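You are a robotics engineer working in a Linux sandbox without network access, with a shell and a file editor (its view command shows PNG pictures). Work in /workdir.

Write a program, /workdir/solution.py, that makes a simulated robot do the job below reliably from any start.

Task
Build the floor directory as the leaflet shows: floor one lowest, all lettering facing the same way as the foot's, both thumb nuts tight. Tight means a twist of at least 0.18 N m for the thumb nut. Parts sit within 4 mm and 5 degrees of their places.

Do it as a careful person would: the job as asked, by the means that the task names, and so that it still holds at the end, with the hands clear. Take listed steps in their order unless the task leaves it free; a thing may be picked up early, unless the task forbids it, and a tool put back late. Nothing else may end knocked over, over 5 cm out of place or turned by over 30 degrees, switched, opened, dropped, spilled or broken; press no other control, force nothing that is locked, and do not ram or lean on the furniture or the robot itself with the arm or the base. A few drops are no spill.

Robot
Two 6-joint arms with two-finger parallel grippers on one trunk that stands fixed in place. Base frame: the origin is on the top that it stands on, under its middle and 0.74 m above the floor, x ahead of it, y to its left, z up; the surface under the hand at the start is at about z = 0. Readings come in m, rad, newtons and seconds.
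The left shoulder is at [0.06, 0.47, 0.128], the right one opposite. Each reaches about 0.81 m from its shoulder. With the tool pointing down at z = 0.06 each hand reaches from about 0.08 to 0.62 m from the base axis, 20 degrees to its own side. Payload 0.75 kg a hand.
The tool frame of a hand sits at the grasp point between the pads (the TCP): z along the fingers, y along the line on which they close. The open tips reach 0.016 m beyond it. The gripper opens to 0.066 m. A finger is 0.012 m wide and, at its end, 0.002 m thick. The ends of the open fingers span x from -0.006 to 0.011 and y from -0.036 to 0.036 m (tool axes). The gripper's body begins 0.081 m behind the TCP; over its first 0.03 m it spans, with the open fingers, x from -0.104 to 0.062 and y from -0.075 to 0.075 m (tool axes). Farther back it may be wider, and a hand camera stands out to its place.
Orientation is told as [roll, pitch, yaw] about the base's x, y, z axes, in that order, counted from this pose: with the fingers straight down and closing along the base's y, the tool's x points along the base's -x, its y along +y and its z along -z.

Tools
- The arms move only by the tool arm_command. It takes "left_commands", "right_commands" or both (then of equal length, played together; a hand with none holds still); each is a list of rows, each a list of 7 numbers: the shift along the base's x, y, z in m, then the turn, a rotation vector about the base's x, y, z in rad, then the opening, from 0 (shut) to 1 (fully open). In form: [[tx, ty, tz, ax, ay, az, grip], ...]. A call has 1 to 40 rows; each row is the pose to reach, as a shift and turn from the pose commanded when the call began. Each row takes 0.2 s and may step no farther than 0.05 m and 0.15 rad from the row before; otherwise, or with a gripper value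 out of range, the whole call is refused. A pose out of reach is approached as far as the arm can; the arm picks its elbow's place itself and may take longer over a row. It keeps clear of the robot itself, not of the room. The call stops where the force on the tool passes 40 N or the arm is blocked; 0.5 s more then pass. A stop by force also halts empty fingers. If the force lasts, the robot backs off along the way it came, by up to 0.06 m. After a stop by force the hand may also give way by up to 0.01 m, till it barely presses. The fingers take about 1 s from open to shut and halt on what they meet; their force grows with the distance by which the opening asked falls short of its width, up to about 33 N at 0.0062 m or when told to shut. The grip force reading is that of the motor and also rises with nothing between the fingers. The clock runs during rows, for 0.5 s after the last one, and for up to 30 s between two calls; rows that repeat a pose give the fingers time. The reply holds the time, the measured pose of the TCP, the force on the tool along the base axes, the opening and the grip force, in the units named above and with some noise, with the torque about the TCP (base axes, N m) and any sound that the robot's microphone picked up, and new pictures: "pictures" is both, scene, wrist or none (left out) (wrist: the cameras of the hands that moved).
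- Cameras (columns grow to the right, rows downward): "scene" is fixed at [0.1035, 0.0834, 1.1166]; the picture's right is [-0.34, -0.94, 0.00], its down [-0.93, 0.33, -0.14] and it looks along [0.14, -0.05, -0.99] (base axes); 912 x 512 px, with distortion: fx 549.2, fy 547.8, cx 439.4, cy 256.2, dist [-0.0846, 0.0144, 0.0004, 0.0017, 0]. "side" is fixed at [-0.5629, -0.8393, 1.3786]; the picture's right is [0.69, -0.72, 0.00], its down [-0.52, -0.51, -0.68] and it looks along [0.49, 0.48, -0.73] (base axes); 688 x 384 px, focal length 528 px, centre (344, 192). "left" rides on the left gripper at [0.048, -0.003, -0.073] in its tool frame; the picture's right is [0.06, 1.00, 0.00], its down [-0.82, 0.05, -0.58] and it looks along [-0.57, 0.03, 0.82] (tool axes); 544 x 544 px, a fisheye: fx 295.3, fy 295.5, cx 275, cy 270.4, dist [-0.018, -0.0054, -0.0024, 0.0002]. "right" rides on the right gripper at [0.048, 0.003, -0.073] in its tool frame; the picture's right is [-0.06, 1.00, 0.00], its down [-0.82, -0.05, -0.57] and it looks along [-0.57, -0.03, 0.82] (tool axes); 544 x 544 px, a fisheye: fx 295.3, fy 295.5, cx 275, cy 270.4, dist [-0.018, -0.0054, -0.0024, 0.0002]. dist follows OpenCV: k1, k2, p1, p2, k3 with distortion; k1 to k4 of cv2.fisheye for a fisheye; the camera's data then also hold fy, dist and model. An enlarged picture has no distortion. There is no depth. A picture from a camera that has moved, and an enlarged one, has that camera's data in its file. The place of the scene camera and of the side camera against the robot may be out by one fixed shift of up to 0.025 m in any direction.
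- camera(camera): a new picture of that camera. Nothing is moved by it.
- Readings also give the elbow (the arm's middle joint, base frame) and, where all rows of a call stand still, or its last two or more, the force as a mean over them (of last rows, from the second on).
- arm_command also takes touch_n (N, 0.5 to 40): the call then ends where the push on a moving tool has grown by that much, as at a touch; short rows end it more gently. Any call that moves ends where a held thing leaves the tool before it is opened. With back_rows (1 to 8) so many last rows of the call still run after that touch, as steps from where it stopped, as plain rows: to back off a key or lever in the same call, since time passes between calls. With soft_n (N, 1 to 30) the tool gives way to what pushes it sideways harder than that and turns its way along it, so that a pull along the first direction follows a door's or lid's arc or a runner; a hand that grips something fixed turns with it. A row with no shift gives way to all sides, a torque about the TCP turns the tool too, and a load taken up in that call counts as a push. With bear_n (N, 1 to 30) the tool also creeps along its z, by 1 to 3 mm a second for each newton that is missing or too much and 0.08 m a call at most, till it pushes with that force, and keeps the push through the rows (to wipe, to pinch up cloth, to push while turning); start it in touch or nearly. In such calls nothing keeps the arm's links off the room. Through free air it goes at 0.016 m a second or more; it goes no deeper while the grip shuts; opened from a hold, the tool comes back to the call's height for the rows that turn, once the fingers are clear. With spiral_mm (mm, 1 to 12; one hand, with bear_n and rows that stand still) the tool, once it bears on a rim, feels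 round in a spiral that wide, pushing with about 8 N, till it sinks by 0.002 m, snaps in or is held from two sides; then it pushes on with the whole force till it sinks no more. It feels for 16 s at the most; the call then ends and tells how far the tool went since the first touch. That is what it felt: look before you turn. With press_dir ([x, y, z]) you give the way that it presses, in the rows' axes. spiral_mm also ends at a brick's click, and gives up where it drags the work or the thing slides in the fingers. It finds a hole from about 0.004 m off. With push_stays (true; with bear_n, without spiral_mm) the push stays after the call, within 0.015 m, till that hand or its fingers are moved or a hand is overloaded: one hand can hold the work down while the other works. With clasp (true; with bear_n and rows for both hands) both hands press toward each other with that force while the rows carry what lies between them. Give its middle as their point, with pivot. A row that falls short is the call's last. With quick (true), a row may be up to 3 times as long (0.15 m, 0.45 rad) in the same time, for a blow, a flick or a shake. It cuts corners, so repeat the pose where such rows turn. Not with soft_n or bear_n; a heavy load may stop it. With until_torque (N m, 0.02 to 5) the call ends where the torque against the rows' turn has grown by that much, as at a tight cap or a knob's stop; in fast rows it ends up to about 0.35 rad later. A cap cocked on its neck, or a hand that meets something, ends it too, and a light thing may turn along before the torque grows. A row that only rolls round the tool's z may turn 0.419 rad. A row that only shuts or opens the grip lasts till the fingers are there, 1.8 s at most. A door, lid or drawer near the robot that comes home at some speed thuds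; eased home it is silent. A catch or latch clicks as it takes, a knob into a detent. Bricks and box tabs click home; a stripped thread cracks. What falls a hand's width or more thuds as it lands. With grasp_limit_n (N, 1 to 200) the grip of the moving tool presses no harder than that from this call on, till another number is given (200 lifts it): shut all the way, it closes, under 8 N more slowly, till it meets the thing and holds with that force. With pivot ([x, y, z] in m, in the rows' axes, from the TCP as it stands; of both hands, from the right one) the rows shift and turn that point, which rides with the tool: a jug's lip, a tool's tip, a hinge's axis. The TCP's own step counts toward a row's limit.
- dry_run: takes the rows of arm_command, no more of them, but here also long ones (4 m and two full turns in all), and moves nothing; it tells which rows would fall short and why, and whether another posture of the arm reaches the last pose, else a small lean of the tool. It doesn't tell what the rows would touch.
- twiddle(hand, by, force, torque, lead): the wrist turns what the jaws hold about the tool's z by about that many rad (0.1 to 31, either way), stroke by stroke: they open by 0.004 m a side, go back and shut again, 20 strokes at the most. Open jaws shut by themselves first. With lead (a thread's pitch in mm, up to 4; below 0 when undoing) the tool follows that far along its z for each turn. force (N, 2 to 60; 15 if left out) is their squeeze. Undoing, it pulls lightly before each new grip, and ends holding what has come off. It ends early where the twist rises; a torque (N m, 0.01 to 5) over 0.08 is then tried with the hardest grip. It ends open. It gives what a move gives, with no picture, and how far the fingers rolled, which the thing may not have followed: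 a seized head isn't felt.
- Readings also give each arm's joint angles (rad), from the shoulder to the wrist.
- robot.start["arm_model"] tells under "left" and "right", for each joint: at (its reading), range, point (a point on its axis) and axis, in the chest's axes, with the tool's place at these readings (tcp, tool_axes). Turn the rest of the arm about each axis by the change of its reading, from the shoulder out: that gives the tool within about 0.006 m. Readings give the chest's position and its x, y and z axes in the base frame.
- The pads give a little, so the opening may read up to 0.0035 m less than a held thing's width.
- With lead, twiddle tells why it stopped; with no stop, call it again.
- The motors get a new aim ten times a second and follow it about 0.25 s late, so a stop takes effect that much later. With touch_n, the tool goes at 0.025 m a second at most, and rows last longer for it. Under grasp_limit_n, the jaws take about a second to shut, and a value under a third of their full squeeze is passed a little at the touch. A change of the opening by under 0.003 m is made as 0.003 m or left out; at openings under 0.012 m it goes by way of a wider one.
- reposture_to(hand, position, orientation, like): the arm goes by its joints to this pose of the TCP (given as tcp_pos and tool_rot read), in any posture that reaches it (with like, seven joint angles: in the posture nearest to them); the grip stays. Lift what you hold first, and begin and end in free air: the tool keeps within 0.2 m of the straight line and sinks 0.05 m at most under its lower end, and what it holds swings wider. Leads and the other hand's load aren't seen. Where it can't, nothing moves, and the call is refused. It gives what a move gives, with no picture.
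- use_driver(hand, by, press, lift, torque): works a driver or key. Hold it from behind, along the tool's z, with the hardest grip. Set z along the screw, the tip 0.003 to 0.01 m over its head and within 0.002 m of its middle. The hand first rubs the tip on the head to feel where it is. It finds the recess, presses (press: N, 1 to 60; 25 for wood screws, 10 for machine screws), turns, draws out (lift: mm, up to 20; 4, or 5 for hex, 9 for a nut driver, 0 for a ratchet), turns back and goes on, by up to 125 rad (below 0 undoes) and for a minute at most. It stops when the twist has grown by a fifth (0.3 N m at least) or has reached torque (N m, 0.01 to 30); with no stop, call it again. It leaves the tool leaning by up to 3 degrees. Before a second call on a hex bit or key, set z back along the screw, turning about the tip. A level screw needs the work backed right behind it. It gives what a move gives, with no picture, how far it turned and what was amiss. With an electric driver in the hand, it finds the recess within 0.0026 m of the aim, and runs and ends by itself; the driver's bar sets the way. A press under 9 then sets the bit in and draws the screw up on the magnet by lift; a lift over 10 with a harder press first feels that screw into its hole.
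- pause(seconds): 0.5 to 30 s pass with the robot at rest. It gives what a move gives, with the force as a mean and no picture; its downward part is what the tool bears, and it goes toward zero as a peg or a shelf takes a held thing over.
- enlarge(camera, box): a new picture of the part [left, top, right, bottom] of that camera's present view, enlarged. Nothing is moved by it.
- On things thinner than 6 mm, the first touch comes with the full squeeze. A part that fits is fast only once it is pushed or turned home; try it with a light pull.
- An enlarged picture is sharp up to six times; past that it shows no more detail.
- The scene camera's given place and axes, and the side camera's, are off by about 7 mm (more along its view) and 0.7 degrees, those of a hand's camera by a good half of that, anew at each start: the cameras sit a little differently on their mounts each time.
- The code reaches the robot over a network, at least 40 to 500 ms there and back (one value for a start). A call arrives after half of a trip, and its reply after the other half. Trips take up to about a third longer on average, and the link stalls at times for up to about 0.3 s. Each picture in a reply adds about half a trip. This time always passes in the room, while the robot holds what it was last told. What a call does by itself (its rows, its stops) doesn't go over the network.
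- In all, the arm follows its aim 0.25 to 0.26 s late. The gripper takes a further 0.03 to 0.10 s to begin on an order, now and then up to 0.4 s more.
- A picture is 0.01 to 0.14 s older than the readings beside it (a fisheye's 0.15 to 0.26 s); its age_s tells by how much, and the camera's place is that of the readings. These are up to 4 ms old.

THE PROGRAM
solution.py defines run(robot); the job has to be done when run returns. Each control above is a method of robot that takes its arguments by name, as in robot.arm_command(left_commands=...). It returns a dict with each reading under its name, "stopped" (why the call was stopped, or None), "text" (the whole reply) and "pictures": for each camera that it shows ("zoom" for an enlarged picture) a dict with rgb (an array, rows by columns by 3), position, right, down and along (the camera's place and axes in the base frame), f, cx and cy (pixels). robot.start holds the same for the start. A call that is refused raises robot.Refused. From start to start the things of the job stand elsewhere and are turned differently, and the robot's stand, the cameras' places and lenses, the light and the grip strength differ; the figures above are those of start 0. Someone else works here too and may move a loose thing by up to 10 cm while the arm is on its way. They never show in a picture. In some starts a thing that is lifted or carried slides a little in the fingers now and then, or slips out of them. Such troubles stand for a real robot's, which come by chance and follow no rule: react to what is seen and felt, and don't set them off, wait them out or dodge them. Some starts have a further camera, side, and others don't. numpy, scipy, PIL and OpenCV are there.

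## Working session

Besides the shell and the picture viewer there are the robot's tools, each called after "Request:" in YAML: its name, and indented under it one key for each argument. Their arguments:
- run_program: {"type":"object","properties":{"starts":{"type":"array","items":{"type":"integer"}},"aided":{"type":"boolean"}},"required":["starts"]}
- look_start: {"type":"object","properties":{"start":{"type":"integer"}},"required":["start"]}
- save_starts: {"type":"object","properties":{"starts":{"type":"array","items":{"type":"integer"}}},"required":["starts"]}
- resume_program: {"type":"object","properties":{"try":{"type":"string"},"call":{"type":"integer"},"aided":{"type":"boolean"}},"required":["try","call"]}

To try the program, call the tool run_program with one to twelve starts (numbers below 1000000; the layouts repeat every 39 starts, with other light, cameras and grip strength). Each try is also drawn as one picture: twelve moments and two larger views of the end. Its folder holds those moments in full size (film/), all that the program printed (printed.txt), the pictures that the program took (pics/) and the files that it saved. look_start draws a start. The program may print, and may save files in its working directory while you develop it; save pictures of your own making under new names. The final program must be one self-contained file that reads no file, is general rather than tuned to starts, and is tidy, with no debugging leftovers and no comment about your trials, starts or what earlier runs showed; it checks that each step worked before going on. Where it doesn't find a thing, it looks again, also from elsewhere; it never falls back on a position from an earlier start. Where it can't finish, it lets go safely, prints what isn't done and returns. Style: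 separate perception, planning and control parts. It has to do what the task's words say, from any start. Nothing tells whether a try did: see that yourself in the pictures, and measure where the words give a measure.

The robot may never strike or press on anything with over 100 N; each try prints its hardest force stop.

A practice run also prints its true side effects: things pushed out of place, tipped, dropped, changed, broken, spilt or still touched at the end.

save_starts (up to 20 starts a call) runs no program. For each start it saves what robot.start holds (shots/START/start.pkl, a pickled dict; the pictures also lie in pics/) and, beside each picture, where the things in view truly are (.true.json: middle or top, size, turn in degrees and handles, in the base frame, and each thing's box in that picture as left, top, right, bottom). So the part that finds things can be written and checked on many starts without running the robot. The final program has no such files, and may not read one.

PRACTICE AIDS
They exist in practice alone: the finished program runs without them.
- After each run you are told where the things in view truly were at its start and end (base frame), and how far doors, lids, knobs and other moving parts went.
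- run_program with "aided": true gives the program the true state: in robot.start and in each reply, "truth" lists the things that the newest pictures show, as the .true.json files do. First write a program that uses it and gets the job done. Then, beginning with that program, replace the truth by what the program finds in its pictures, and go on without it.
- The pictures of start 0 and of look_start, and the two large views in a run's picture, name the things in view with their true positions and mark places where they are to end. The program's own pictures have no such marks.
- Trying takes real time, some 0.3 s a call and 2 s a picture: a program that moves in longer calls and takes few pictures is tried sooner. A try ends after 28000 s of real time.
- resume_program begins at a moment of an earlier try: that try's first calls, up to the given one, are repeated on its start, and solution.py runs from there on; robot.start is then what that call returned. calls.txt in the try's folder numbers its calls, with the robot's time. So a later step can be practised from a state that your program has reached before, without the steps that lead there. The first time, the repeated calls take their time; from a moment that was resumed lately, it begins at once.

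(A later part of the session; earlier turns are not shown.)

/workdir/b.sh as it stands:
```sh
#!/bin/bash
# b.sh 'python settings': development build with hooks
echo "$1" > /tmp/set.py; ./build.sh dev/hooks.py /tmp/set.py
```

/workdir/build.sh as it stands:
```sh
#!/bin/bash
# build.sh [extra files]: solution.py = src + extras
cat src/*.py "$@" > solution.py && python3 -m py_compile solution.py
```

```bash
cd /workdir && cat src/l_crew.py
```

```text
# ======================================================================================================
# Control: skills of the two arms and their cameras
# ======================================================================================================

IN_FINGERS = spread((1.5, 0.2, 1.5), (2, 1.5, 0.7))
SLIDE = spread((2, 0.05, 2), (0.7, 1.5, 0.2))


def corners_of(thing):
    return np.vstack([apply(thing.pose @ pose, half * BOX_CORNERS) for pose, half in thing.shape.blocks])


class Crew:
    """Travels, looks, picks up, hands over and lets go."""

    def __init__(self, robot):
        self.world = World(robot.start)
        self.eyes = Eyes(robot, self.world)
        self.survey = Survey(self.world, self.eyes)
        self.arms = {hand: Arm(robot, self.world, hand) for hand in HANDS}
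        self.widths, self.views, self.homes, self.tight, self.shunned = {}, {}, {}, set(), []

    def travel(self, hand, goal, opening=None, ask=True):
        """Move to joint angles by a free way; the other arm makes room if need be and ask allows it."""
        arm, world = self.arms[hand], self.world
        arm.regain_aim()
        gap = max(arm.limb.gap, opening or 0)
        for last_chance in (not ask, True):
            room = Room(world, hand, gap)
            crowded = room.clearance(goal) < min(0.07, Room(world, hand, gap, alone=True).clearance(goal) - 0.001)
            route = None if crowded and not last_chance else Route(room, arm.limb.joints, goal).find()
            if route or last_chance:
                break
            self.park(other_hand(hand), ask=False)
        if not route:
            raise NoWay(f"no free way for the {hand} arm")
        arm.opening = arm.opening if opening is None else opening
        arm.follow(route[1:])
        if not arm.aim_known:
            arm.regain_aim()
            arm.follow(route[-1:])

    def go(self, hand, tool, opening=None, ask=True):
        goal = posture(hand, tool)
        self.travel(hand, self.arms[hand].joints_at(tool) if goal is None else goal, opening, ask)

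    def park(self, hand, ask=True):
        if norm(difference(parking_pose(hand), self.arms[hand].tool.pose)) > 0.03:
            self.go(hand, parking_pose(hand), ask=ask)

    def watch(self, hand, points, distance, wish, keep_off=()):
        """Bring an empty hand's camera to where it shows the points; False if there is no such place."""
        joints = viewpoint(self.world, self.eyes, hand, points, distance, wish, keep_off)
        with contextlib.suppress(NoWay):
            if joints is not None:
                self.travel(hand, joints, OPENING, ask=False)
                return True
        return False

    def look(self, camera, things, points=None):
        """Take a picture and fit these things in turn; tells for each what Eyes.sight does."""
        self.views[camera] = self.eyes.picture(camera, points)
        return [self.eyes.sight(self.views[camera], thing) for thing in things]

    def holder_of(self, thing):
        return next((hand for hand in HANDS if self.world.load(hand) is thing), None)

    def held(self, hand):
        return Grasp(inverse(self.world.load(hand).local), self.widths[hand], 0.0)

    def grips(self, hand):
        """Whether the fingers stand as wide as what they should hold."""
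        return -0.0045 < self.arms[hand].limb.gap - self.widths[hand] < 0.003

    def close_on(self, hand, thing, grasp, ask=True):
        """Approach a thing by sight and shut the fingers on it."""
        arm, support = self.arms[hand], thing.parent if thing.parent in self.world.things else None
        self.go(hand, backed(thing.pose @ grasp.pose, HOVER), open_gap(grasp.width), ask)
        for distance in (0.02, 0.0):
            view = self.eyes.picture(hand)
            if support:
                self.eyes.sight(view, support, loaded=True)
            if self.eyes.sight(view, thing) is False:
                raise Lost(thing)
            if support and support.shape is RACK and self.survey.slots_off(view, support)[1, 3]:
                raise Lost(support)
            arm.line(backed(thing.pose @ grasp.pose, distance), pace=0.4)
        arm.settle(thing.pose @ grasp.pose, [PAD], across=0.0015, height=0.002, tries=2)
        arm.grip(0)
        if not grasp.width - 0.0045 < arm.limb.gap < grasp.width + 0.0015:
            self.let_go(hand, grasp.width)
            raise Lost(thing)
        if support:
            self.homes[thing] = thing.attachment()
        # The fingers centre the thing and square it up; along their faces it stays where it was seen.
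        slip = difference(inverse(arm.tool.pose) @ thing.pose @ grasp.pose, np.eye(4)) * (1, 0, 1, 0, 1, 0)
        thing.attach(arm.tool, small_move(slip) @ inverse(grasp.pose), IN_FINGERS, pivot=grasp.pose @ shift(*PAD))
        self.widths[hand] = grasp.width

    def let_go(self, hand, width, retreat=None):
        arm = self.arms[hand]
        arm.grip(open_gap(width))
        arm.line(backed(arm.tool.pose, 0.05) if retreat is None else retreat, rest=0)

    def pick(self, hand, thing, grasp):
        self.close_on(hand, thing, grasp)
        arm = self.arms[hand]
        arm.line(raised(arm.tool.pose, LIFT), pace=0.3)
        self.get_clear(hand)
        self.look(hand, [thing])

    def get_clear(self, hand):
        """Lift a load, or draw an empty hand back, from whatever it is near."""
        arm, room, loaded = self.arms[hand], Room(self.world, hand, alone=True), self.world.load(hand)
        with contextlib.suppress(NoWay):
            for _ in range(12 if loaded else 2):
                if room.clearance(arm.limb.joints) < 0.003:
                    arm.line(raised(arm.tool.pose, 0.02) if loaded else backed(arm.tool.pose, 0.02), pace=0.25, free=False)

    def hand_over(self, giver, thing, grasp, pose):
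        width = self.widths[giver]
        self.go(giver, pose @ inverse(thing.local))
        thing.loosen(SLIDE)
        self.close_on(other_hand(giver), thing, grasp, ask=False)
        self.let_go(giver, width)

    def set_down(self, hand, thing, pose):
        arm = self.arms[hand]
        self.go(hand, raised(pose, LIFT) @ inverse(thing.local))
        thing.loosen(SLIDE)
        self.look(hand, [thing])
        arm.settle(raised(pose, 0.006) @ inverse(thing.local), [PAD], across=0.003, height=0.001, tries=2)
        arm.line(raised(pose, -0.001) @ inverse(thing.local), pace=0.15, free=False)
        thing.attach(None, pose, spread((2.5, 2.5, 0.4), (0.1, 0.1, 3)), pivot=frame(pose[:3, :3].T))
        self.let_go(hand, self.widths[hand])

    def drag(self, thing, transfer):
        """Draw a part that can't be picked up where it lies into the open. It has to be found again after that."""
        plan = None if thing.parent else transfer.drag()
        if plan is None:
            raise Trouble(f"no way to pick up the {thing.name}")
        hand, touch, move = plan
        arm, step = self.arms[hand], min(corners_of(thing)[:, 2].min(), 0.008)
        self.go(hand, backed(thing.pose @ touch, HOVER), 0.0)
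        self.look(hand, [thing])
        tool = thing.pose @ touch
        arm.settle(raised(tool, 0.008), [TIP], 0.002, 0.002, tries=2)
        arm.line(raised(tool, -0.004), pace=0.15, free=False)
        thing.local = shift(*move) @ thing.local
        arm.line(shift(*move) @ raised(tool, -0.004 - step), pace=0.2, free=False)
        arm.line(raised(arm.tool.pose, LIFT))
        raise Lost(thing)

    def bring(self, thing, mating):
        """Get a thing into a hand that can mate it; gives the hand and the variant of the mating."""
        transfer = Transfer(self.world, thing, mating)
        for _ in range(8):
            hand = self.holder_of(thing)
            if hand is None:
                hand, grasp = transfer.pick(thing.pose, self.shunned) or self.drag(thing, transfer)
                self.shunned.append((hand, grasp))
                self.pick(hand, thing, grasp)
                self.shunned = []
            held = self.held(hand)
            cost, variant = mating.options(hand, [held])[0]
            if cost < np.inf and cost <= transfer.change_cost(hand, held) + 3:
                return hand, variant
            spot = transfer.relay(hand, held) if thing.shape is NUT and held.pose[2, 2] < -0.6 else None
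            meeting = transfer.handover(hand, held) if spot is None else None
            if spot is not None:
                self.set_down(hand, thing, spot)
            elif meeting:
                self.hand_over(hand, thing, *meeting)
            elif cost < np.inf:
                return hand, variant
            else:
                break
        raise Trouble(f"no fit grasp on the {thing.name}")


class Recovery:
    """After a trouble: frees the hands, and finds again whatever is no longer where it was."""

    SPOTS = [(x, y) for x in (0.15, 0.32, 0.5) for y in (-0.48, -0.24, 0, 0.24, 0.48)]
    FALLEN = spread(2, 1.5)

    def __init__(self, crew):
        self.crew, self.world, self.eyes, self.survey = crew, crew.world, crew.eyes, crew.survey

    def clear_up(self, doubted, landings):
        """Doubted is a list of things that were missed; landings(thing) tells where on the foot one may have landed."""
        for hand in HANDS:
            self.free(hand)
        self.survey.follow_moves(self.eyes.picture("scene"))
        self.park()
        missed = self.survey.follow_moves(self.eyes.picture("scene")) + doubted + self.survey.astray()
        for support in dict.fromkeys(thing.base() for thing in missed if thing.base().shape not in LOOSE_PARTS):
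            self.follow(support)
        for part in dict.fromkeys(thing for thing in missed if thing.shape in LOOSE_PARTS):
            if self.crew.holder_of(part):
                self.find_in_hand(part)
            else:
                self.find_fallen(part, landings(part))

    def park(self):
        for hand in HANDS:
            self.crew.park(hand)

    def free(self, hand):
        """Notice a load that is gone, open an empty hand, and get clear of the work."""
        arm = self.crew.arms[hand]
        arm.call("pause", seconds=1.0)
        if self.world.load(hand) and not self.crew.grips(hand):
            self.survey.lose(self.world.load(hand), self.world.load(hand).pose[:3, 3])
        with contextlib.suppress(Stopped):
            if not self.world.load(hand) and arm.opening < arm.limb.gap + 0.002 < OPENING:
                arm.grip(open_gap(arm.limb.gap))
        with contextlib.suppress(Stopped):
            self.crew.get_clear(hand)

    def put_away(self, hand):
        """Set a hand's load down on the table, and park the hand."""
        self.free(hand)
        if self.world.load(hand):
            place = resting_place(self.world, hand, self.crew.held(hand))
            if place is None:
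                raise NoWay(f"no room to set the {self.world.load(hand).name} down")
            self.crew.set_down(hand, self.world.load(hand), place)
        self.crew.park(hand)

    def follow(self, support):
        """Find the foot, the rack or the holder where it was, or pushed elsewhere."""
        was = support.attachment()
        for number, view in enumerate(self.views(support.pose[:3, 3])):
            reach = 0.25 if number < 3 else 2.0
            if self.eyes.sight(view, support, loaded=True, least=0.7) or self.survey.relocate(view, support, reach):
                hand = self.look_closely(support, dipping(60))
                if not hand or self.eyes.sight(self.eyes.picture(hand), support, loaded=True) is not False:
                    return
                support.attach(*was)
        raise Trouble(f"the {support.name} is nowhere to be seen")

    def find_in_hand(self, part):
        view = self.eyes.picture(self.crew.holder_of(part))
        swings = [part.pivot @ frame(rot_y(angle * DEG)) @ inverse(part.pivot) for angle in range(-90, 91, 10)]
        part.loosen(Eyes.SLIPPED)
        part.local = part.local @ self.eyes.likeliest(view, part, swings)
        self.eyes.sight(view, part)

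    def find_fallen(self, part, landings):
        """Look for a part on its last support and in its place on the foot, if it was last near these; then anywhere."""
        origin, homes = part.pose[:3, 3], self.crew.homes
        hunt, views = Hunt(self.world, part, origin), self.views(origin)
        hunt.add(next(views))
        if part.parent:
            homes[part] = part.attachment()
        for place in ([homes[part]] if part in homes else []) + landings:
            part.attach(*place)
            if norm((part.pose[:3, 3] - origin)[:2]) < 0.1 and self.is_there(part):
                return
        self.survey.lose(part, origin)
        for view in views:
            hunt.add(view)
            if self.track_down(hunt):
                return
            self.survey.lose(part, origin)
        raise Trouble(f"the {part.name} is nowhere to be seen")

    def is_there(self, part):
        """Whether a close look shows a part on its support."""
        hand = self.look_closely(part, facing(part.parent.pose[:3, 1]))
        if not hand:
            return False
        view = self.eyes.picture(hand)
        self.eyes.sight(view, part.parent, loaded=True)
        part.loosen(Eyes.SLACK.get(part.parent.shape, spread((1, 1, 2), 0.5)))
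        return bool(self.eyes.sight(self.eyes.picture(hand, corners_of(part)), part, least=0.7)) and shows_its_colour(self.world, view, part)

    def track_down(self, hunt):
        """Look from two sides at the likeliest spot; True if the part is there."""
        part, rough, rays = hunt.thing, hunt.likeliest_axis(), []
        if rough is None:
            return False
        part.attach(None, hunt.poses(*rough)[0], self.FALLEN)
        for _ in range(2):
            hand = self.look_closely(part, from_elsewhere(rays, rough[1] * (part.shape is not NUT)))
            if hand:
                hunt.add(self.eyes.picture(hand))
                view = self.eyes.picture(hand, boxes(corners_of(part), 0.012))
                hunt.add_close_up(view)
                rays.append(unit(rough[0] - self.world.cameras[hand].pose[:3, 3]))
        axis = hunt.likeliest_axis() if rays else None
        pose = hunt.best_pose(axis) if axis and norm(axis[0] - rough[0]) < 0.04 else None
        if pose is None:
            return False
        part.attach(None, pose, self.FALLEN, shift(*middle_of(part.shape)))
        self.eyes.sight(view, part)
        self.survey.orient(view, part)
        part.local = raised(part.local, max(-corners_of(part)[:, 2].min(), 0))
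        return True

    def views(self, origin):
        """Pictures of the table, first round a point, then ever farther off."""
        self.park()
        yield self.eyes.picture("scene")
        farther = sorted(self.SPOTS, key=lambda spot: norm(spot - origin[:2]))
        for number, spot in enumerate([origin[:2]] * 2 + farther):
            points = (*spot, 0) + BOX_CORNERS * (0.1, 0.1, 0)
            for hand in self.empty_hands(spot)[::-1 if number == 1 else 1]:
                if self.crew.watch(hand, points, 0.36, dipping(70)):
                    yield self.eyes.picture(hand)
                    break

    def empty_hands(self, spot):
        hands = [hand for hand in HANDS if not self.world.load(hand)]
        return sorted(hands, key=lambda hand: norm(SHOULDER[hand][:2] - spot[:2]))

    def look_closely(self, thing, wish):
        """Bring a hand's camera close to a thing; gives the hand, or None."""
        points = corners_of(thing) + 0.001 * EZ
        return next((hand for hand in self.empty_hands(points.mean(0)) if self.crew.watch(hand, points, 0.24, wish)), None)
```

```bash
cd /workdir && cat src/gh_hunt.py src/n_job.py && sed -n 150,282p src/i_grasp.py
```

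```text
# ======================================================================================================
# Perception: finding a fallen part
# ======================================================================================================

HUES = {name: -np.diff(BOARD_COLOURS[name]) for name in FLOOR_COLOURS[:-1]}
HUES.update(table=(0, 0), wood=(0.27, 0.3), pale=(0.1, 0.08))
SHADES = {FOOT: ["dark"], NUT: ["dark"], POST: ["pale", "dark"], RAIL: ["pale", "dark"], RACK: ["wood"], HOLDER: ["wood"],
          LEAFLET: list(HUES) + ["dark"]}


def shade_of(colours):
    """The names of colours, which are counted from the table's."""
    gaps = np.linalg.norm(-np.diff(colours)[..., None, :] - list(HUES.values()), axis=-1)
    names = np.array(list(HUES))[gaps.argmin(-1)]
    return np.where(dark(colours) & np.isin(names, ("table", "pale")), "dark", names)


def shades_on(thing):
    return SHADES.get(thing.shape, [thing.name] if thing.name in HUES else ["pale", "dark"])


def long_axis(shape):
    return EZ if shape in (POST, NUT) else EX


def spine(shape):
    """Where, counted from its middle, points lie on a part's long axis."""
    return np.linspace(-0.95, 0.95, 15) * (shape.blocks[0][1] @ long_axis(shape))


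def shows_its_colour(world, view, thing):
    """False if a picture shows another colour where a board should be."""
    camera, shape = world.cameras[view.camera].pose, thing.shape
    seen = apply(inverse(camera) @ thing.pose, middle_of(shape) + np.outer(spine(shape), EX))
    seen = seen[view.shows(seen) & ~world.screen(view.camera, [thing])(seen)]
    if shape not in BOARDS or len(seen) < 4:
        return True
    table = table_colour(view, camera, world.screen(view.camera, ()))
    return shade_of(np.median(view.colours(seen), 0) - table) in shades_on(thing) + ["table"] * (thing.name not in HUES)


class Hunt:
    """Searches several pictures at once for a part that has fallen, however it has come to lie: for its long
    axis by the colours that no known thing accounts for, and for its roll by its edges."""

    def __init__(self, world, thing, origin):
        self.world, self.thing, self.shape, self.origin = world, thing, thing.shape, origin
        self.clues, self.close_ups, self.dismissed, self.random = [], [], [], np.random.default_rng(0)

    def add(self, view):
        """Note a picture's clues, drawn on the table: 1 well within the part's colour, -1 on the bare table, else 0."""
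        world, camera = self.world, self.world.cameras[view.camera].pose
        top = TopView(view, camera, world.screen(view.camera, [self.thing]))
        shades, like = shade_of(view.colours(top.seen(0.0)) - top.table), np.zeros(top.SIZE, np.uint8)
        for shade in shades_on(self.thing):
            unlike = [thing for thing in world.things if thing is self.thing or shade not in shades_on(thing)]
            clear = top.in_sight(world.screen(view.camera, unlike)) & top.free
            like |= cv2.erode(clear.astype(np.uint8), np.ones((5, 5))) & (shades == shade)
        inside, outside = (cv2.distanceTransform(mask, cv2.DIST_L2, 3) for mask in (like, 1 - like))
        clues = np.maximum(np.interp(inside - outside, (-5, 0, 3.5, 9), (-1, 0, 1, 1.2)), -np.maximum(top.bare, 0))
        self.clues.append((camera[:3, 3], np.float32(clues), top.grid[inside > 1.5]))

    def add_close_up(self, view):
        self.close_ups.append((view, self.world.cameras[view.camera].pose, self.world.screen(view.camera, [self.thing])))

    def scores(self, middles, ways):
        """Clues count for an axis, the less the more it points at the camera. Against it count lying far from
        where the part fell, high up, or in other things."""
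        steps = spine(self.shape)
        points = middles[:, None] + steps[:, None] * ways[:, None]
        sunk = np.maximum(self.world.sunk(points[:, 1::4], self.thing) + self.shape.blocks[0][1].min(), 0).mean(1)
        scores = -3 * middles[:, 2] - 60 * sunk - np.maximum(np.linalg.norm((middles - self.origin)[:, :2], axis=1) - 0.15, 0)
        for eye, clues, _ in self.clues:
            spots = eye[:2] + (points - eye)[..., :2] * eye[2] / np.maximum(eye[2] - points[..., 2:], 1e-3)
            cells = np.float32((spots - TopView.CORNER) / TopView.CELL)
            weight = np.minimum(np.linalg.norm(spots[:, -1] - spots[:, 0], axis=1) / (1.6 * steps[-1]), 1)
            scores += weight * cv2.remap(clues, cells[..., 1], cells[..., 0], cv2.INTER_LINEAR).mean(1)
        for middle in self.dismissed:
            scores[np.linalg.norm(middles - middle, axis=1) < 0.02] = 0
        return scores

    def likeliest_axis(self):
        """The part's middle and the way of its long axis, bred from random guesses; None if nothing is like it."""
        random, steps, count = self.random, spine(self.shape), 30000
        rays = np.vstack([np.c_[spots, np.zeros(len(spots)), np.tile(eye, (len(spots), 1))] for eye, _, spots in self.clues])
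        if not len(rays):
            return None
        spots, eyes = np.hsplit(random.choice(rays, count), 2)
        ways = random.normal(size=(count, 3))
        ways[:, 2] *= random.choice((0, 0.1, 0.5), count)
        ways /= np.linalg.norm(ways, axis=1, keepdims=True)
        middles = spots + (eyes - spots) * random.exponential(0.02, (count, 1)) / eyes[:, 2:] + ways * random.choice(steps, (count, 1))
        for step in np.geomspace(0.01, 0.0007, 14):
            scores = self.scores(middles, ways)
            best = np.argsort(-scores)[:300]
            axis, score = (middles[best[0]], ways[best[0]]), scores[best[0]]
            shake = step * random.normal(size=(2, 6000, 3)) * (np.arange(6000) % 20 > 0)[:, None]
            middles, ways = np.repeat(middles[best], 20, 0) + shake[0], np.repeat(ways[best], 20, 0) + shake[1] / steps[-1]
            ways /= np.linalg.norm(ways, axis=1, keepdims=True)
        return axis if score > 0.5 else None

    def poses(self, middle, way):
        """The poses that the part may have on an axis."""
        angles = np.arange(12) * np.pi / 6
        level = np.c_[way, unit(np.cross(EZ, way + 1e-9)), unit(np.cross(way, np.cross(EZ, way + 1e-9)))]
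        if self.shape is NUT:
            turns = [np.eye(3), rot_x(np.pi)] + [rot_z(angle) @ rot_y(np.pi / 2) for angle in angles]
        elif self.shape is POST:
            turns = [level @ rot_x(angle) @ rot_y(end * np.pi / 2) for angle in angles for end in (-1, 1)]
        else:
            turns = [level @ rot_x(angle) for angle in angles[:6 if self.shape in BOARDS else 12]]
        return [frame(rotation, middle) @ shift(*-middle_of(self.shape)) for rotation in turns]

    def fits_from(self, pose):
        """Fit the edges in the last two close pictures, to and fro."""
        axis, fits = long_axis(self.shape), []
        root = adjoint(shift(*middle_of(self.shape))) * spread(5 + 4 * axis, 12 if self.shape is NUT else 2 + 10 * axis)
        doubt = root @ root.T
        for view, camera, hidden in (self.close_ups[-2:] * 3)[:3]:
            fits.append(Fit(view, self.shape, inverse(camera) @ pose, doubt, hidden, starts=12))
            pose, doubt = camera @ fits[-1].pose, fits[-1].root @ fits[-1].cov @ fits[-1].root.T + np.diag(spread(1.2, 0.5) ** 2)
        return fits[1:], pose

    def merit(self, fits, pose):
        block, half = self.shape.blocks[0]
        sunk = self.world.sunk(apply(pose @ block, half * BOX_CORNERS), self.thing).max()
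        return sum(fit.score - 0.4 * fit.count for fit in fits) * (1 - 20 * np.clip(sunk - 0.002, 0, 0.02))

    def best_pose(self, axis):
        """The part's pose on an axis; None if the close pictures don't bear one out."""
        fits, pose = max(map(self.fits_from, self.poses(*axis)), key=lambda item: self.merit(*item))
        if min(fit.count for fit in fits) > 25 and min(fit.match for fit in fits) > 0.7 and max(fit.match for fit in fits) > 0.8:
            return pose
        self.dismissed.append(axis[0])
        return None


# ======================================================================================================
# The job
# ======================================================================================================

# Views of the table for the left hand, mirrored for the right: point, bearing, elevation and distance.
SURVEY_VIEWS = [((0.31, 0.03), -52, 63, 0.42), ((0.30, 0.27), -29, 69, 0.40), ((0.42, 0.30), -10, 60, 0.42),
                ((0.14, 0.14), -75, 65, 0.40), ((0.42, 0.05), -35, 55, 0.45), ((0.25, 0.42), 20, 80, 0.42)]


PARTS = ("first post", "second post") + FLOOR_COLOURS + ("rail", "first nut", "second nut", "plate")


class Job:
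    TRIES = 8

    def __init__(self, robot):
        self.crew, self.troubles = Crew(robot), (Trouble, robot.Refused, np.linalg.LinAlgError)
        self.world, self.recovery = self.crew.world, Recovery(self.crew)
        self.done, self.doubted, self.rounds = [], None, 0

    def steps(self):
        steps = [("cameras", self.find_cameras), ("survey", self.survey), ("inspection", self.inspect)]
        return steps + [(name, functools.partial(self.fit, name)) for name in PARTS] + [("last look", self.last_look)]

    def work(self):
        for name, step in self.steps():
            if name not in self.done:
                self.persist(step)
                self.done.append(name)

    def persist(self, step):
        """Do a step; after a trouble, clear up and do it again."""
        for tries_left in reversed(range(self.TRIES)):
            try:
                if self.doubted is not None:
                    self.recovery.clear_up(self.doubted, self.landings)
                    self.doubted = None
                return step()
            except self.troubles as error:
                self.doubted = (self.doubted or []) + ([error.thing] if isinstance(error, Lost) else [])
                if not tries_left:
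                    raise

    def find_cameras(self):
        crew = self.crew
        for hand, arm in crew.arms.items():
            arm.regain_aim()
            arm.follow([np.minimum(arm.limb.joints + (0, -0.25, 0, 0, 0.25, 0), POSTURE_HIGH), posture(hand, parking_pose(hand))])
            for opening in (0.02, OPENING):
                arm.grip(opening)
                arm.send([arm.aim] * 2)
                crew.eyes.sight_fingers(crew.eyes.picture(hand))

    def survey(self):
        crew, aside = self.crew, 0.04 * np.sin(2.0 * self.rounds * np.array([1, 2, 0]))
        self.rounds += 1
        for first in range(0, len(SURVEY_VIEWS), 2):
            for hand, side in zip(HANDS, (1, -1)):
                for (x, y), bearing, elevation, distance in SURVEY_VIEWS[first:first + 2]:
                    tool = viewing_pose(hand, aside + (x, side * y, 0), side * bearing * DEG, elevation * DEG, distance)
                    with contextlib.suppress(NoWay):
                        crew.go(hand, tool, ask=False)
                    crew.survey.study(crew.eyes.picture(hand))
            crew.survey.study(crew.eyes.picture("scene"))
            if not crew.survey.missing():
                return
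        raise Trouble("not found: " + ", ".join(crew.survey.missing()))

    def inspect(self):
        """Close looks at the lettering and at the posts' grooves."""
        crew, world = self.crew, self.world
        for name, steepness, distance in (("foot", 0.9, 0.28), ("rack", 1.4, 0.3), ("holder", 2.0, 0.2)):
            thing = world.thing(name)
            tops = apply(thing.pose, (0, 0, HOLDER_FLOOR + STUD_TIP) + BOX_CORNERS * (0.055, 0.018, 0))
            points = (tops if name == "holder" else corners_of(thing)) + 0.001 * EZ
            hands = HANDS[::-1 if thing.pose[1, 3] < (-0.05 if name == "foot" else 0) else 1]
            hand = next((h for h in hands if crew.watch(h, points, distance, looking(thing.pose[:3, 1] - steepness * EZ))), None)
            view = crew.eyes.picture(hand or "scene", corners_of(thing))
            if not crew.eyes.sight(view, thing, loaded=True):
                raise Lost(thing)
            if name != "holder":
                for part in world.riders(thing):
                    crew.survey.orient(view, part)
            elif not crew.survey.find_posts(crew.eyes.picture(view.camera, points)):
                raise Lost(thing)

    def mating(self, thing):
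        """A part's mating and the fitter for it."""
        world, built = self.world, self.world.riders(self.world.thing("foot"))
        sides = [side for side in (-1, 1) if not any(
            other.shape is thing.shape and other is not thing and other.local[0, 3] * side > 0 for other in built)]
        if thing.shape is NUT and thing in built:
            return NutMating(world, thing, [int(np.sign(thing.local[0, 3]))]), NutTightener
        if thing.shape is SLAT:
            return SlatMating(world, thing, FLOOR_COLOURS.index(thing.name)), SlatFitter
        if thing.shape in (POST, NUT):
            return (PostMating(world, thing, sides), PostFitter) if thing.shape is POST else (NutMating(world, thing, sides), NutFitter)
        return (RailMating(world, thing), RailFitter) if thing.shape is RAIL else (PlateMating(world, thing), PlateFitter)

    def landings(self, thing):
        """The places on the foot into which the part at hand may have fallen."""
        if thing.name != next((name for name in PARTS if name not in self.done), None) or "inspection" not in self.done:
            return []
        mating, fitter = self.mating(thing)
        places = {round(place[0, 3], 2): place for place in map(mating.entered, mating.variants)}
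        return [(mating.foot, place, fitter.PLAY) for place in places.values()]

    def misplaced(self, part):
        """Whether a part on the foot lies farther from its seat than the task allows."""
        mating, middle = self.mating(part)[0], middle_of(part.shape)
        gaps = [norm(apply(part.local, middle) - apply(mating.seat(variant), middle)) for variant in mating.variants]
        return min(gaps) > 0.004 or lean_of(part.local) > 5 * DEG

    def fit(self, name):
        thing, crew = self.world.thing(name), self.crew
        if thing in crew.survey.astray():
            raise Lost(thing)
        if (thing.parent is not self.world.thing("foot") or thing.shape is NUT and thing not in crew.tight
                or thing.shape is PLATE and self.misplaced(thing)):
            mating, fitter = self.mating(thing)
            fitter(crew, mating).work()

    def last_look(self):
        """Check the whole directory from both sides. The plate stands loose, and is set again if it has tipped."""
        crew, foot = self.crew, self.world.thing("foot")
        self.fit("plate")
        self.recovery.park()
        parts, looks = self.world.riders(foot)[1:], []
        points = np.vstack([corners_of(part) for part in parts]) + 0.001 * EZ
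        for hand, side in zip(HANDS, (1, -1)):
            if crew.watch(hand, points, 0.33, looking(foot.pose[:3, 1] - (0, side, 0.4))):
                looks.append(crew.look(hand, [foot] + parts)[1:])
                crew.park(hand)
        amiss = [part for part, *found in zip(parts, *looks) if self.misplaced(part) or False in found and True not in found]
        if self.world.thing("plate") in amiss:
            raise Lost(self.world.thing("plate"))
        if amiss:
            raise Trouble("not seen in place: " + ", ".join(part.name for part in amiss))

    def give_up(self):
        """Leave the hands empty and clear of the work."""
        for hand in HANDS * 2:
            with contextlib.suppress(*self.troubles):
                self.recovery.put_away(hand)


def run(robot):
    job = Job(robot)
    try:
        job.work()
        print("The floor directory is built, and both thumb nuts are tight.")
    except Exception as error:
        print(f"Stopped: {error}. Not done: " + ", ".join(name for name, _ in job.steps() if name not in job.done))
        job.give_up()
            cost += 3 * sum(hand == h and grasp is g for h, g in shunned)
            if cost < best_cost:
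                best, best_cost = (hand, grasp), cost
        return best

    def drag(self):
        """How shut fingertips can draw the thing into the open: the hand, its pose on the thing and the move; or None."""
        pose, shape = self.thing.pose, self.thing.shape
        block, half = shape.blocks[0]
        points = apply(pose, shape.edges_from(np.zeros(3))[0][::20]) + 0.002 * EZ
        top = apply(pose, middle_of(shape)) + np.abs(pose[2, :3]) @ (half * (1 - long_axis(shape))) * EZ
        turns = [rot_z(bearing * np.pi / 4) @ rot_y(tilt * DEG) @ DOWN @ quarter[:3, :3]
                 for bearing in range(8) for tilt in (5, 25, 45) for quarter in QUARTERS]
        tools = [frame(rotation, top - rotation @ TIP) for rotation in turns]
        rooms = {hand: Room(self.world, hand, 0.0, touching=[self.thing], alone=True) for hand in HANDS}
        for length, bearing in itertools.product((0.05, 0.08, 0.11, 0.14), np.arange(16) * np.pi / 8):
            move = length * rot_z(bearing) @ EX
            sunk = self.world.sunk(points + np.linspace(0, 1.2, 15)[:, None, None] * move, self.thing).max(1)
            if sunk.max() <= max(sunk[0], 0) + 0.001 and self.pick(shift(*0.7 * move) @ pose):
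                cost, hand, number = min((rooms[hand].cost([tool, backed(tool, HOVER), shift(*move) @ tool], 0.003), hand, number)
                                         for hand in HANDS for number, tool in enumerate(tools))
                if cost < np.inf:
                    return hand, inverse(pose) @ tools[number], move
        return None

    def change_cost(self, hand, held):
        """The hardship that is left if the thing first goes to another grasp."""
        costs = [(crowding([held], self.grasps)[0] + self.worth[other_hand(hand)]).min()]
        if self.thing.shape is NUT:
            costs.append(self.RELAY + min(final.min() for final in self.final.values()))
        return min(costs)

    def handover(self, giver, held):
        """The other hand's grasp and the pose in the air at which it takes the thing over; None if there is none."""
        taker, costs = other_hand(giver), crowding([held], self.grasps)[0] + self.worth[other_hand(giver)]
        rooms = {hand: Room(self.world, hand, OPENING, without=[self.thing], alone=True) for hand in HANDS}
        best, best_cost = None, np.inf
        for number in np.argsort(costs)[:12]:
            grasps = {giver: held, taker: self.grasps[number]}
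            for pose, hardship in self.meeting_poses(grasps["left"].pose, grasps["right"].pose):
                if costs[number] + hardship < best_cost:
                    tools = {hand: pose @ grasps[hand].pose for hand in HANDS}
                    cost = costs[number] + hardship
                    for hand in HANDS:
                        if cost < best_cost:
                            cost += rooms[hand].cost([tools[hand], backed(tools[hand], HOVER)], 0.02)
                    if cost < best_cost and self.arms_apart(tools) and rooms[giver].spare(self.thing.shape, pose) > 0.03:
                        best, best_cost = (self.grasps[number], pose), cost
        return best

    def arms_apart(self, tools):
        left, right = (self.world.arm_balls(hand, posture(hand, tools[hand]), 0.0) for hand in HANDS)
        hand = FINGERS + len(HAND_BALLS)
        return min(ball_gap(left[hand:], right), ball_gap(left, right[hand:])) > 0.03

    @staticmethod
    def meeting_poses(left, right):
        """Poses of the thing that bring two grasps between the arms, each with a hardship."""
        wrists = [apply(tool, (0, 0, -HAND_LENGTH)) for tool in (left, right)]
        middle = (left[:3, 3] + right[:3, 3]) / 2
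        across, under = unit(wrists[0] - wrists[1]), middle - (wrists[0] + wrists[1]) / 2
        under = under - across * (under @ across)
        under = unit(under) if norm(under) > 0.01 else unit(np.cross(across, left[:3, 1]))
        level = np.array([np.cross(under, across), across, -under])
        for x, y, z, pitch in itertools.product((0.2, 0.28, 0.36), (-0.08, 0, 0.08), (0.14, 0.22, 0.31), (0, -25, -50)):
            rotation = rot_y(pitch * DEG) @ level
            yield frame(rotation, np.array([x, y, z]) - rotation @ middle), 2 * z + (pitch / 50) ** 2

    def relay(self, hand, held):
        """A free spot on the table at which to set the thing down, so that a better grasp can be had."""
        rooms = {name: picking_room(self.world, self.thing, name, held.width) for name in HANDS}
        goals = sorted((cost, h, n) for h in HANDS for n, cost in enumerate(self.final[h]) if cost < np.inf)[:12]
        best, best_cost = None, np.inf
        for poses in filter(None, free_places(self.world, self.thing.shape, np.eye(4))):
            give, pose = min(((picking_cost(rooms[hand], pose, held), pose) for pose in poses), key=lambda item: item[0])
            for cost, taker, number in goals:
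                for turned in poses[::2] if give + cost < best_cost else ():
                    total = give + cost + picking_cost(rooms[taker], turned, self.grasps[number])
                    if total < best_cost:
                        best, best_cost = pose, total
        return best


# ======================================================================================================
# Planning: viewpoints
# ======================================================================================================

def viewpoint(world, eyes, hand, points, distance, wish, keep_off=()):
    """Joint angles from which a hand's camera shows the points; wish(ray) is the hardship of looking along a ray.
    The other arm needs room for the postures in keep_off. None if there is no such place."""
    room, centre, options = Room(world, hand, OPENING), points.mean(0), []
    room.others = np.vstack([room.others] + [world.arm_balls(other_hand(hand), q) for q in keep_off])
    for bearing, elevation, stretch in itertools.product(np.arange(-180, 180, 15), (5, 20, 35, 50, 65, 80), (0.8, 1, 1.3, 1.7)):
        tool = viewing_pose(hand, centre, bearing * DEG, elevation * DEG, stretch * distance)
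        q = posture(hand, tool)
        if q is not None:
            ray = unit(centre - apply(tool, camera_mount(hand)[:3, 3]))
            way = np.abs(q - world.limbs[hand].joints).max()
            options.append((0.3 * strain(q) + 4 * np.log(stretch) ** 2 + wish(ray) + 0.3 * way, q))
    best, best_cost = None, np.inf
    for cost, q in sorted(options, key=lambda option: option[0]):
        if cost >= best_cost:
            break
        if room.clearance(q) > 0.03:
            with world.supposing(hand, q):
                share = eyes.shown(hand, points).mean()
            if share > 0 and cost + 8 * (1 - share) < best_cost:
                best, best_cost = q, cost + 8 * (1 - share)
    return best


def looking(direction):
    """A wish for the line of sight."""
    return lambda ray: 3 * (1 - ray @ unit(direction))


def dipping(degrees):
    return lambda ray: 6 * (np.arcsin(-ray[2]) - degrees * DEG) ** 2


def from_elsewhere(rays, axis):
    """A wish to look down across an axis, and from another side of it than these rays do."""
    def across(ray):
        return unit(ray - axis * (ray @ axis))

    return lambda ray: dipping(60)(ray) + 4 * (ray @ axis) ** 2 + sum(30 * max(across(ray) @ across(other) - 0.75, 0) for other in rays)


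def facing(normal):
    """A wish to look down at an upright face, from either side."""
    return lambda ray: 3 * min(looking(side * normal - EZ)(ray) for side in (-1, 1))
```

```bash
cd /workdir && ./b.sh 'DROPS=drops(0); DROPS["yellow"]=[]; DROPS["red"]=[]; DROPS["orange"]=[]' && ls runs/029_start140 | grep ck_ | tail -5; grep -v " fit " runs/029_start140/log.txt | tail -30 | cut -c1-220
```

```text
ck_0602_1184.9.pkl
ck_0608_1192.5.pkl
ck_0614_1200.3.pkl
ck_0620_1207.9.pkl
ck_0626_1215.8.pkl
    try: JOB.work()
         ~~~~~~~~^^
  File "solution.py", line 2827, in work
    self.persist(step)
    ~~~~~~~~~~~~^^^^^^
  File "solution.py", line 2837, in persist
    return step()
  File "solution.py", line 2918, in fit
    fitter(crew, mating).work()
    ~~~~~~^^^^^^^^^^^^^^
  File "solution.py", line 2488, in __init__
    self.hand, self.variant = self.fetch()
                              ~~~~~~~~~~^^
  File "solution.py", line 2494, in fetch
    return self.crew.bring(self.thing, self.mating)
           ~~~~~~~~~~~~~~~^^^^^^^^^^^^^^^^^^^^^^^^^
  File "solution.py", line 3005, in f
    r=old(s,*a,**k)
  File "solution.py", line 2316, in bring
    hand, grasp = transfer.pick(self.shunned)
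                  ~~~~~~~~~~~~~^^^^^^^^^^^^^^
  File "solution.py", line 1769, in pick
    raise Trouble(f"no way to pick up the {self.thing.name}")
<run_path>.Trouble: no way to pick up the yellow

 634 1227.6  travel left [339.9 560.1 319.4] err [ 0.1 -0.1  0.6]
 636 1230.7  travel right [ 339.6 -560.1  321.3] err [ 0.4  0.1 -1.3]
 638 1233.7  travel left [340.1 559.2 320.3] err [-0.1  0.8 -0.3]
 640 1236.7  travel right [ 339.8 -559.8  320.3] err [ 0.2 -0.2 -0.3]
 640 1236.7 END real 1680
```

Request:
resume_program:
  try: "runs/029_start140"
  call: 579
  aided: true

```text
start 140: the program ran to its end; ended at 1701 s after 312 calls; force stops 0; side effects: none; picture: runs/030_start140/film.png
truly, at the start (base frame, m): grooved post middle [0.143, -0.218, 0.123], turned -153.0 degrees; grooved post middle [0.175, -0.28, 0.123], turned -63.0 degrees; top rail middle [0.478, -0.199, 0.01], turned 102.0 degrees; floor slat middle [0.327, 0.337, 0.019], turned -120.0 degrees; floor slat middle [0.249, 0.382, 0.019], turned -120.0 degrees; floor slat middle [0.379, 0.307, 0.019], turned -120.0 degrees; floor slat middle [0.275, 0.367, 0.019], turned -120.0 degrees; floor slat middle [0.223, 0.397, 0.019], turned -120.0 degrees; floor slat middle [0.353, 0.322, 0.019], turned -120.0 degrees; floor slat middle [0.301, 0.352, 0.019], turned -120.0 degrees; welcome plate middle [0.405, 0.292, 0.029], turned -120.0 degrees; thumb nut middle [0.424, -0.036, 0.009], turned 149.0 degrees; thumb nut middle [0.164, -0.092, 0.009], turned 123.0 degrees; slat holder middle [0.314, 0.345, 0.007], turned -120.0 degrees; post holder middle [0.159, -0.249, 0.015], turned -63.0 degrees
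truly, at the end (base frame, m): grooved post middle [0.33, 0.138, 0.125], turned -90.0 degrees; grooved post middle [0.33, -0.078, 0.125], turned 90.0 degrees; top rail middle [0.478, -0.199, 0.01], turned 102.0 degrees; floor slat middle [0.33, 0.029, 0.049], turned -90.0 degrees; floor slat middle [0.33, 0.03, 0.075], turned -90.0 degrees; floor slat middle [0.33, 0.03, 0.101], turned -90.0 degrees; floor slat middle [0.33, 0.031, 0.127], turned -90.0 degrees; floor slat middle [0.33, 0.029, 0.153], turned -90.0 degrees; floor slat middle [0.33, 0.029, 0.179], turned -90.0 degrees; floor slat middle [0.329, 0.029, 0.223], turned -94.0 degrees; welcome plate middle [0.403, 0.295, 0.028], turned -120.0 degrees; thumb nut middle [0.445, -0.039, 0.009], turned 146.0 degrees; thumb nut middle [0.164, -0.092, 0.009], turned 123.0 degrees; sign foot middle [0.33, 0.03, 0.018], turned -90.0 degrees; leaflet middle [0.647, 0.027, 0.133], turned -87.0 degrees; slat holder middle [0.315, 0.344, 0.007], turned -120.0 degrees
; recover  579 + DROP green retry green; ; recover the green is not where it should be 671 on foot DROP blue ; recover dropped 695 + DROP purple ; recover dropped 773 + DROP grey ; recover dropped 854 + - - FAILED RuntimeError('the grey is nowhere to be seen')
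done ['purple'] 891 1700
```

```bash
cd /workdir && grep -v " fit " runs/030_start140/log.txt | grep -v "travel\|CHECKPOINT" | cut -c1-230 | awk '$1<700 || $1>840' | head -150
```

```text
 579 1144.5 RESUMED /workdir/runs/029_start140/ck_0579_1144.5.pkl 1144.5
 579 1144.5 STEP yellow
 579 1144.5 RECOVER ['yellow']
 580 1146.1  LOSE yellow [326.6  29.9 264.1]
 587 1159.3   clues scene 0
 588 1166.0 TEXT heard: thud
 590 1166.0  IS_THERE False yellow foot [-0.2 -0.7 88.1] [0.2 0.  0.1] [('floor slat', [330.0, 30.0, 75.0], [208.0, 6.0, 26.0], -90.0)]
 590 1166.0  LOSE yellow [ 326.6   29.9 -500. ]
 592 1170.2   clues left 775
 592 1170.2   AXIS (array([277. ,  15. ,  12.2]), [0.0, -1.0, -0.01], [0.81])
 594 1174.4   clues left 749
 597 1180.8   clues left 613
 598 1180.8   AXIS (array([276.4,  14. ,  14.4]), [0.01, -1.0, -0.03], [2.29])
 598 1180.8   ink yellow - - - 12 12 13 - - - 15 13 17
 598 1180.8  TRACKED True yellow [270.6  15.9   9.3] up [0.01, 0.91, -0.42] yaw -89 [('floor slat', [269.0, 17.0, 9.0], [208.0, 6.0, 26.0], -89.0)]
 598 1180.8 RECOVERED
 598 1180.8 CLOSE_ON right yellow pad[86.   2.3 13. ] z[0.0, -1.0, 0.0] x[1.0, 0.0, -0.0]
 606 1199.1  held pad[85.1  1.7 13. ] z[-0.0, -1.0, 0.0] x[1.0, -0.0, 0.0] gap 24.9
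 610 1210.8 CLOSE_ON left yellow pad[ 8.6  0.  14. ] z[0.34, 0.0, -0.94] x[-0.9, 0.0, -0.3]
 619 1225.5  held pad[ 7.9  0.  12.8] z[0.34, 0.0, -0.94] x[-0.9, 0.0, -0.3] gap 5.0
 621 1228.4 BROUGHT ('left', -1)
 622 1228.4   CATCHUP rack False
 629 1244.3  measured [  0.3   2.2 260.9] [33.7  0.1  0. ] sd [ 0.7  0.6  0.7 16.9  5.2  3.4] pad[ 8.  -0.  13.1] z[0.34, -0.02, -0.94] x[-0.9, -0.0, -0.3]
 629 1244.3   ink yellow - 104 16 - - - - 142 145 - - -
 630 1246.5  hover True [ 0.1  0.1 -1.5  0.1  0.6 -0.9] F [ 1.2 -4.3  5.2]
 632 1246.5  measured [ -0.1   3.  244.8] [33.1  0.1  0.3] sd [ 0.5  0.5  0.6 13.3  3.6  2.9] pad[ 7.8 -0.1 13. ] z[0.35, -0.02, -0.94] x[-0.9, -0.0, -0.3]
 632 1246.5   worst first post [ 0.8  0.6 -0.2]
 632 1246.5   worst second post [-0.7 -0.   0.2]
 633 1248.9  hover True [ 0.6  0.2 -1.7  0.6  0.1 -1.3] F [ 2.8 -7.2  3.5]
 634 1250.1  slide [-0.1 -0.1 -0.8] [-0.1  0.   0.1] F [ 2.6 -8.2  4.1]
 635 1251.5  slide [1.  0.9 0.3] [0.1 0.1 0.1] F [  6.4 -11.9   3.1]
 636 1255.5  slide [0.8 0.5 0.5] [-0.1 -0.1  0. ] F [-6.3 11.9 -0.2]
 637 1261.2  slide [ 0.9  0.8 -0.7] [ 0.1  0.4 -0.1] F [-9.2 10.8 -1.2]
 639 1261.2  measured [  0.2   0.6 204. ] [-0.4  0.3 -0.1] sd [ 0.8  0.8  0.5 26.8  3.8  3.6] pad[ 7.8 -0.  13. ] z[0.34, -0.02, -0.94] x[-0.9, -0.0, -0.3]
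 639 1261.2  off [ 0.2  0.9 -0.4  0.2  0.4 -1.6]
 640 1264.9  slide [-0.4  0.9  0.2] [ 0.   0.3 -0. ] F [ 2.3 -2.5  3.6]
 641 1266.3  slide [0.5 0.8 1.7] [-0.   0.1 -0.1] F [ 1.4 -2.1  5.8]
 642 1267.5  slide [1.3 0.9 2.7] [ 0.3 -0.2  0.1] F [ 5.9 -7.6 11.4]
 644 1267.5  measured [ 1.4  1.3 87.9] [ 2.3 -0.3 -0.1] sd [ 1.5  0.8  0.8 26.1  7.1  3.5] pad[ 7.6 -0.5 12.8] z[0.34, -0.04, -0.94] x[-0.9, -0.0, -0.3]
 644 1267.5  off [ 1.4  1.5 -0.6  1.4  1.2  0.4]
 647 1272.5 STEP green
 647 1272.5 CLOSE_ON left green pad[ 0.  0. 14.] z[0.21, 0.0, -0.98] x[-1.0, 0.0, -0.2]
 654 1284.3  held pad[ 0.9  0.  13.3] z[0.21, 0.0, -0.98] x[-1.0, 0.0, -0.2] gap 4.8
 656 1286.3 BROUGHT ('left', -1)
 661 1292.8  measured [  2.8   4.5 259.1] [32.9 -0.1 -0. ] sd [ 0.7  0.6  0.6 17.6  4.9  3.3] pad[ 0.7  0.  13.1] z[0.21, -0.01, -0.98] x[-1.0, -0.0, -0.2]
 661 1292.8   ink green - 130 12 - - - - 75 - - - -
 665 1299.2  hover False [-1.3 -1.  -0.4 -1.3 -0.9 -1.6] F [-1.7  3.  -5.5]
 667 1299.2  measured [ -1.8   2.1 245.5] [33.2  0.3  0.1] sd [ 0.5  0.6  0.6 14.4  3.6  2.9] pad[ 0.8 -0.  13.1] z[0.21, -0.02, -0.98] x[-1.0, -0.0, -0.2]
 667 1299.2   worst first post [ 0.8  0.6 -0.2]
 667 1299.2   worst second post [-0.7 -0.   0.1]
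 668 1301.3 DROP green [326.1  29.4 234.9]
 670 1304.6 TROUBLE dropped ['attempt', 'hover', 'settle', 'line', 'follow', '_send2']
 670 1304.6 WITHDRAW
 671 1306.5  slide [-1.1  0.2  0.6] [-0.1 -0.   0.3] F [-4.3 11.9 -7.7]
 671 1306.5 TROUBLE the green is not where it should be ['run', 'work', 'persist', 'fit', 'work', 'withdraw']
 671 1306.5 RECOVER ['green']
 672 1308.1  LOSE green [333.8  30.1 262.1]
 679 1321.3   clues scene 387
 682 1327.7  IS_THERE True green foot [ -0.    0.2 114.3] [-0.1  0.   0. ] [('floor slat', [330.0, 29.0, 101.0], [208.0, 6.0, 26.0], -90.0), ('floor slat', [330.0, 31.0, 127.0], [208.0, 6.0, 26.0], -90.0)]
 682 1327.7 RECOVERED
 682 1327.7 STEP blue
 682 1327.7 CLOSE_ON left blue pad[-51.6   0.   14. ] z[0.0, 0.0, -1.0] x[1.0, -0.0, 0.0]
 689 1341.6  held pad[-51.7   0.   13.7] z[-0.0, 0.0, -1.0] x[1.0, 0.0, -0.0] gap 4.8
 691 1343.6 BROUGHT ('left', -1)
 693 1347.3 DROP blue [315.8 197.6 321.4]
 694 1348.3 TEXT heard: thud
 695 1349.8 RECOVER []
 696 1351.4  LOSE blue [314.  155.4 385.7]
 847 1615.1  held pad[-0.3  0.  13.2] z[0.34, 0.0, -0.94] x[-0.9, 0.0, -0.3] gap 4.8
 849 1617.2 BROUGHT ('left', -1)
 852 1626.6 DROP grey [325.8  29.3 268.9]
 854 1630.5 RECOVER []
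 855 1632.1  LOSE grey [333.   28.7 257.8]
 862 1641.1   clues scene 1572
 862 1641.1  LOSE rail [ 478.4 -200.9 -500. ]
 864 1647.2   clues right 1020
 864 1647.2   AXIS (array([ 478.2, -200.5,   10.1]), [-0.21, 0.98, 0.0], [1.98])
 866 1651.8   clues right 1029
 869 1656.8   clues right 789
 870 1656.8   AXIS (array([ 476.2, -200.5,   20.8]), [0.15, -0.99, 0.06], [3.35])
 870 1656.8  TRACKED True rail [ 476.7 -200.5   12.5] up [0.0, 0.06, 1.0] yaw -79 [('top rail', [478.0, -199.0, 10.0], [252.0, 26.0, 20.0], 102.0)]
 872 1664.0   clues scene 862
 875 1670.4  IS_THERE False grey foot [ -0.2  -2.5 184.8] [ 0.8  1.6 -2.1] [('floor slat', [330.0, 29.0, 179.0], [208.0, 6.0, 26.0], -90.0), ('floor slat', [329.0, 29.0, 223.0], [208.0, 6.0, 26.0], -94.0)]
 875 1670.4  LOSE grey [ 333.    28.7 -500. ]
 877 1673.8   clues left 335
 877 1673.8   AXIS (array([410.9,   5.3,  12.2]), [0.02, 1.0, 0.06], [1.1])
 879 1678.4   clues left 3651
 882 1683.0   clues left 187
 883 1683.0   AXIS (array([282.5,  18.7,  92.8]), [-0.09, -0.82, -0.56], [0.89])
 883 1683.0  TRACKED False grey [410.9   5.3  12.2] up [0.06, 0.0, 1.0] yaw 89 []
 883 1683.0  LOSE grey [ 333.    28.7 -500. ]
 885 1689.8   clues right 1246
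 885 1689.8   AXIS (array([366.3,  31.6, 139.3]), [0.26, 0.83, -0.49], [1.57])
 887 1695.7   clues left 2362
 890 1700.0   clues left 259
 891 1700.0   AXIS (array([310.8,  38.8, 153.9]), [0.23, 0.38, 0.9], [1.79])
 891 1700.0  TRACKED False grey [366.3  31.6 139.3] up [-0.49, 0.0, 0.87] yaw 72 []
 891 1700.0  LOSE grey [ 333.    28.7 -500. ]
 891 1700.0 Traceback (most recent call last):
  File "solution.py", line 3159, in run
    try: JOB.work()
         ~~~~~~~~^^
  File "solution.py", line 2881, in work
    self.persist(step)
    ~~~~~~~~~~~~^^^^^^
  File "solution.py", line 2889, in persist
    self.recovery.clear_up(self.doubted, self.landings)
    ~~~~~~~~~~~~~~~~~~~~~~^^^^^^^^^^^^^^^^^^^^^^^^^^^^^
  File "solution.py", line 3061, in f
    r=old(s,*a,**k)
  File "solution.py", line 2411, in clear_up
    self.find_fallen(part, landings(part))
    ~~~~~~~~~~~~~~~~^^^^^^^^^^^^^^^^^^^^^^
  File "solution.py", line 2475, in find_fallen
    raise Trouble(f"the {part.name} is nowhere to be seen")
          ~~~~~~~^^^^^^^^^^^^^^^^^^^^^^^^^^^^^^^^^^^^^^^^^^
  File "solution.py", line 3103, in _tinit
    if 'nowhere' in m and QUIT: raise RuntimeError(m)
                                ^^^^^^^^^^^^^^^^^^^^^
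RuntimeError: the grey is nowhere to be seen

 891 1700.0 END real 1730
```

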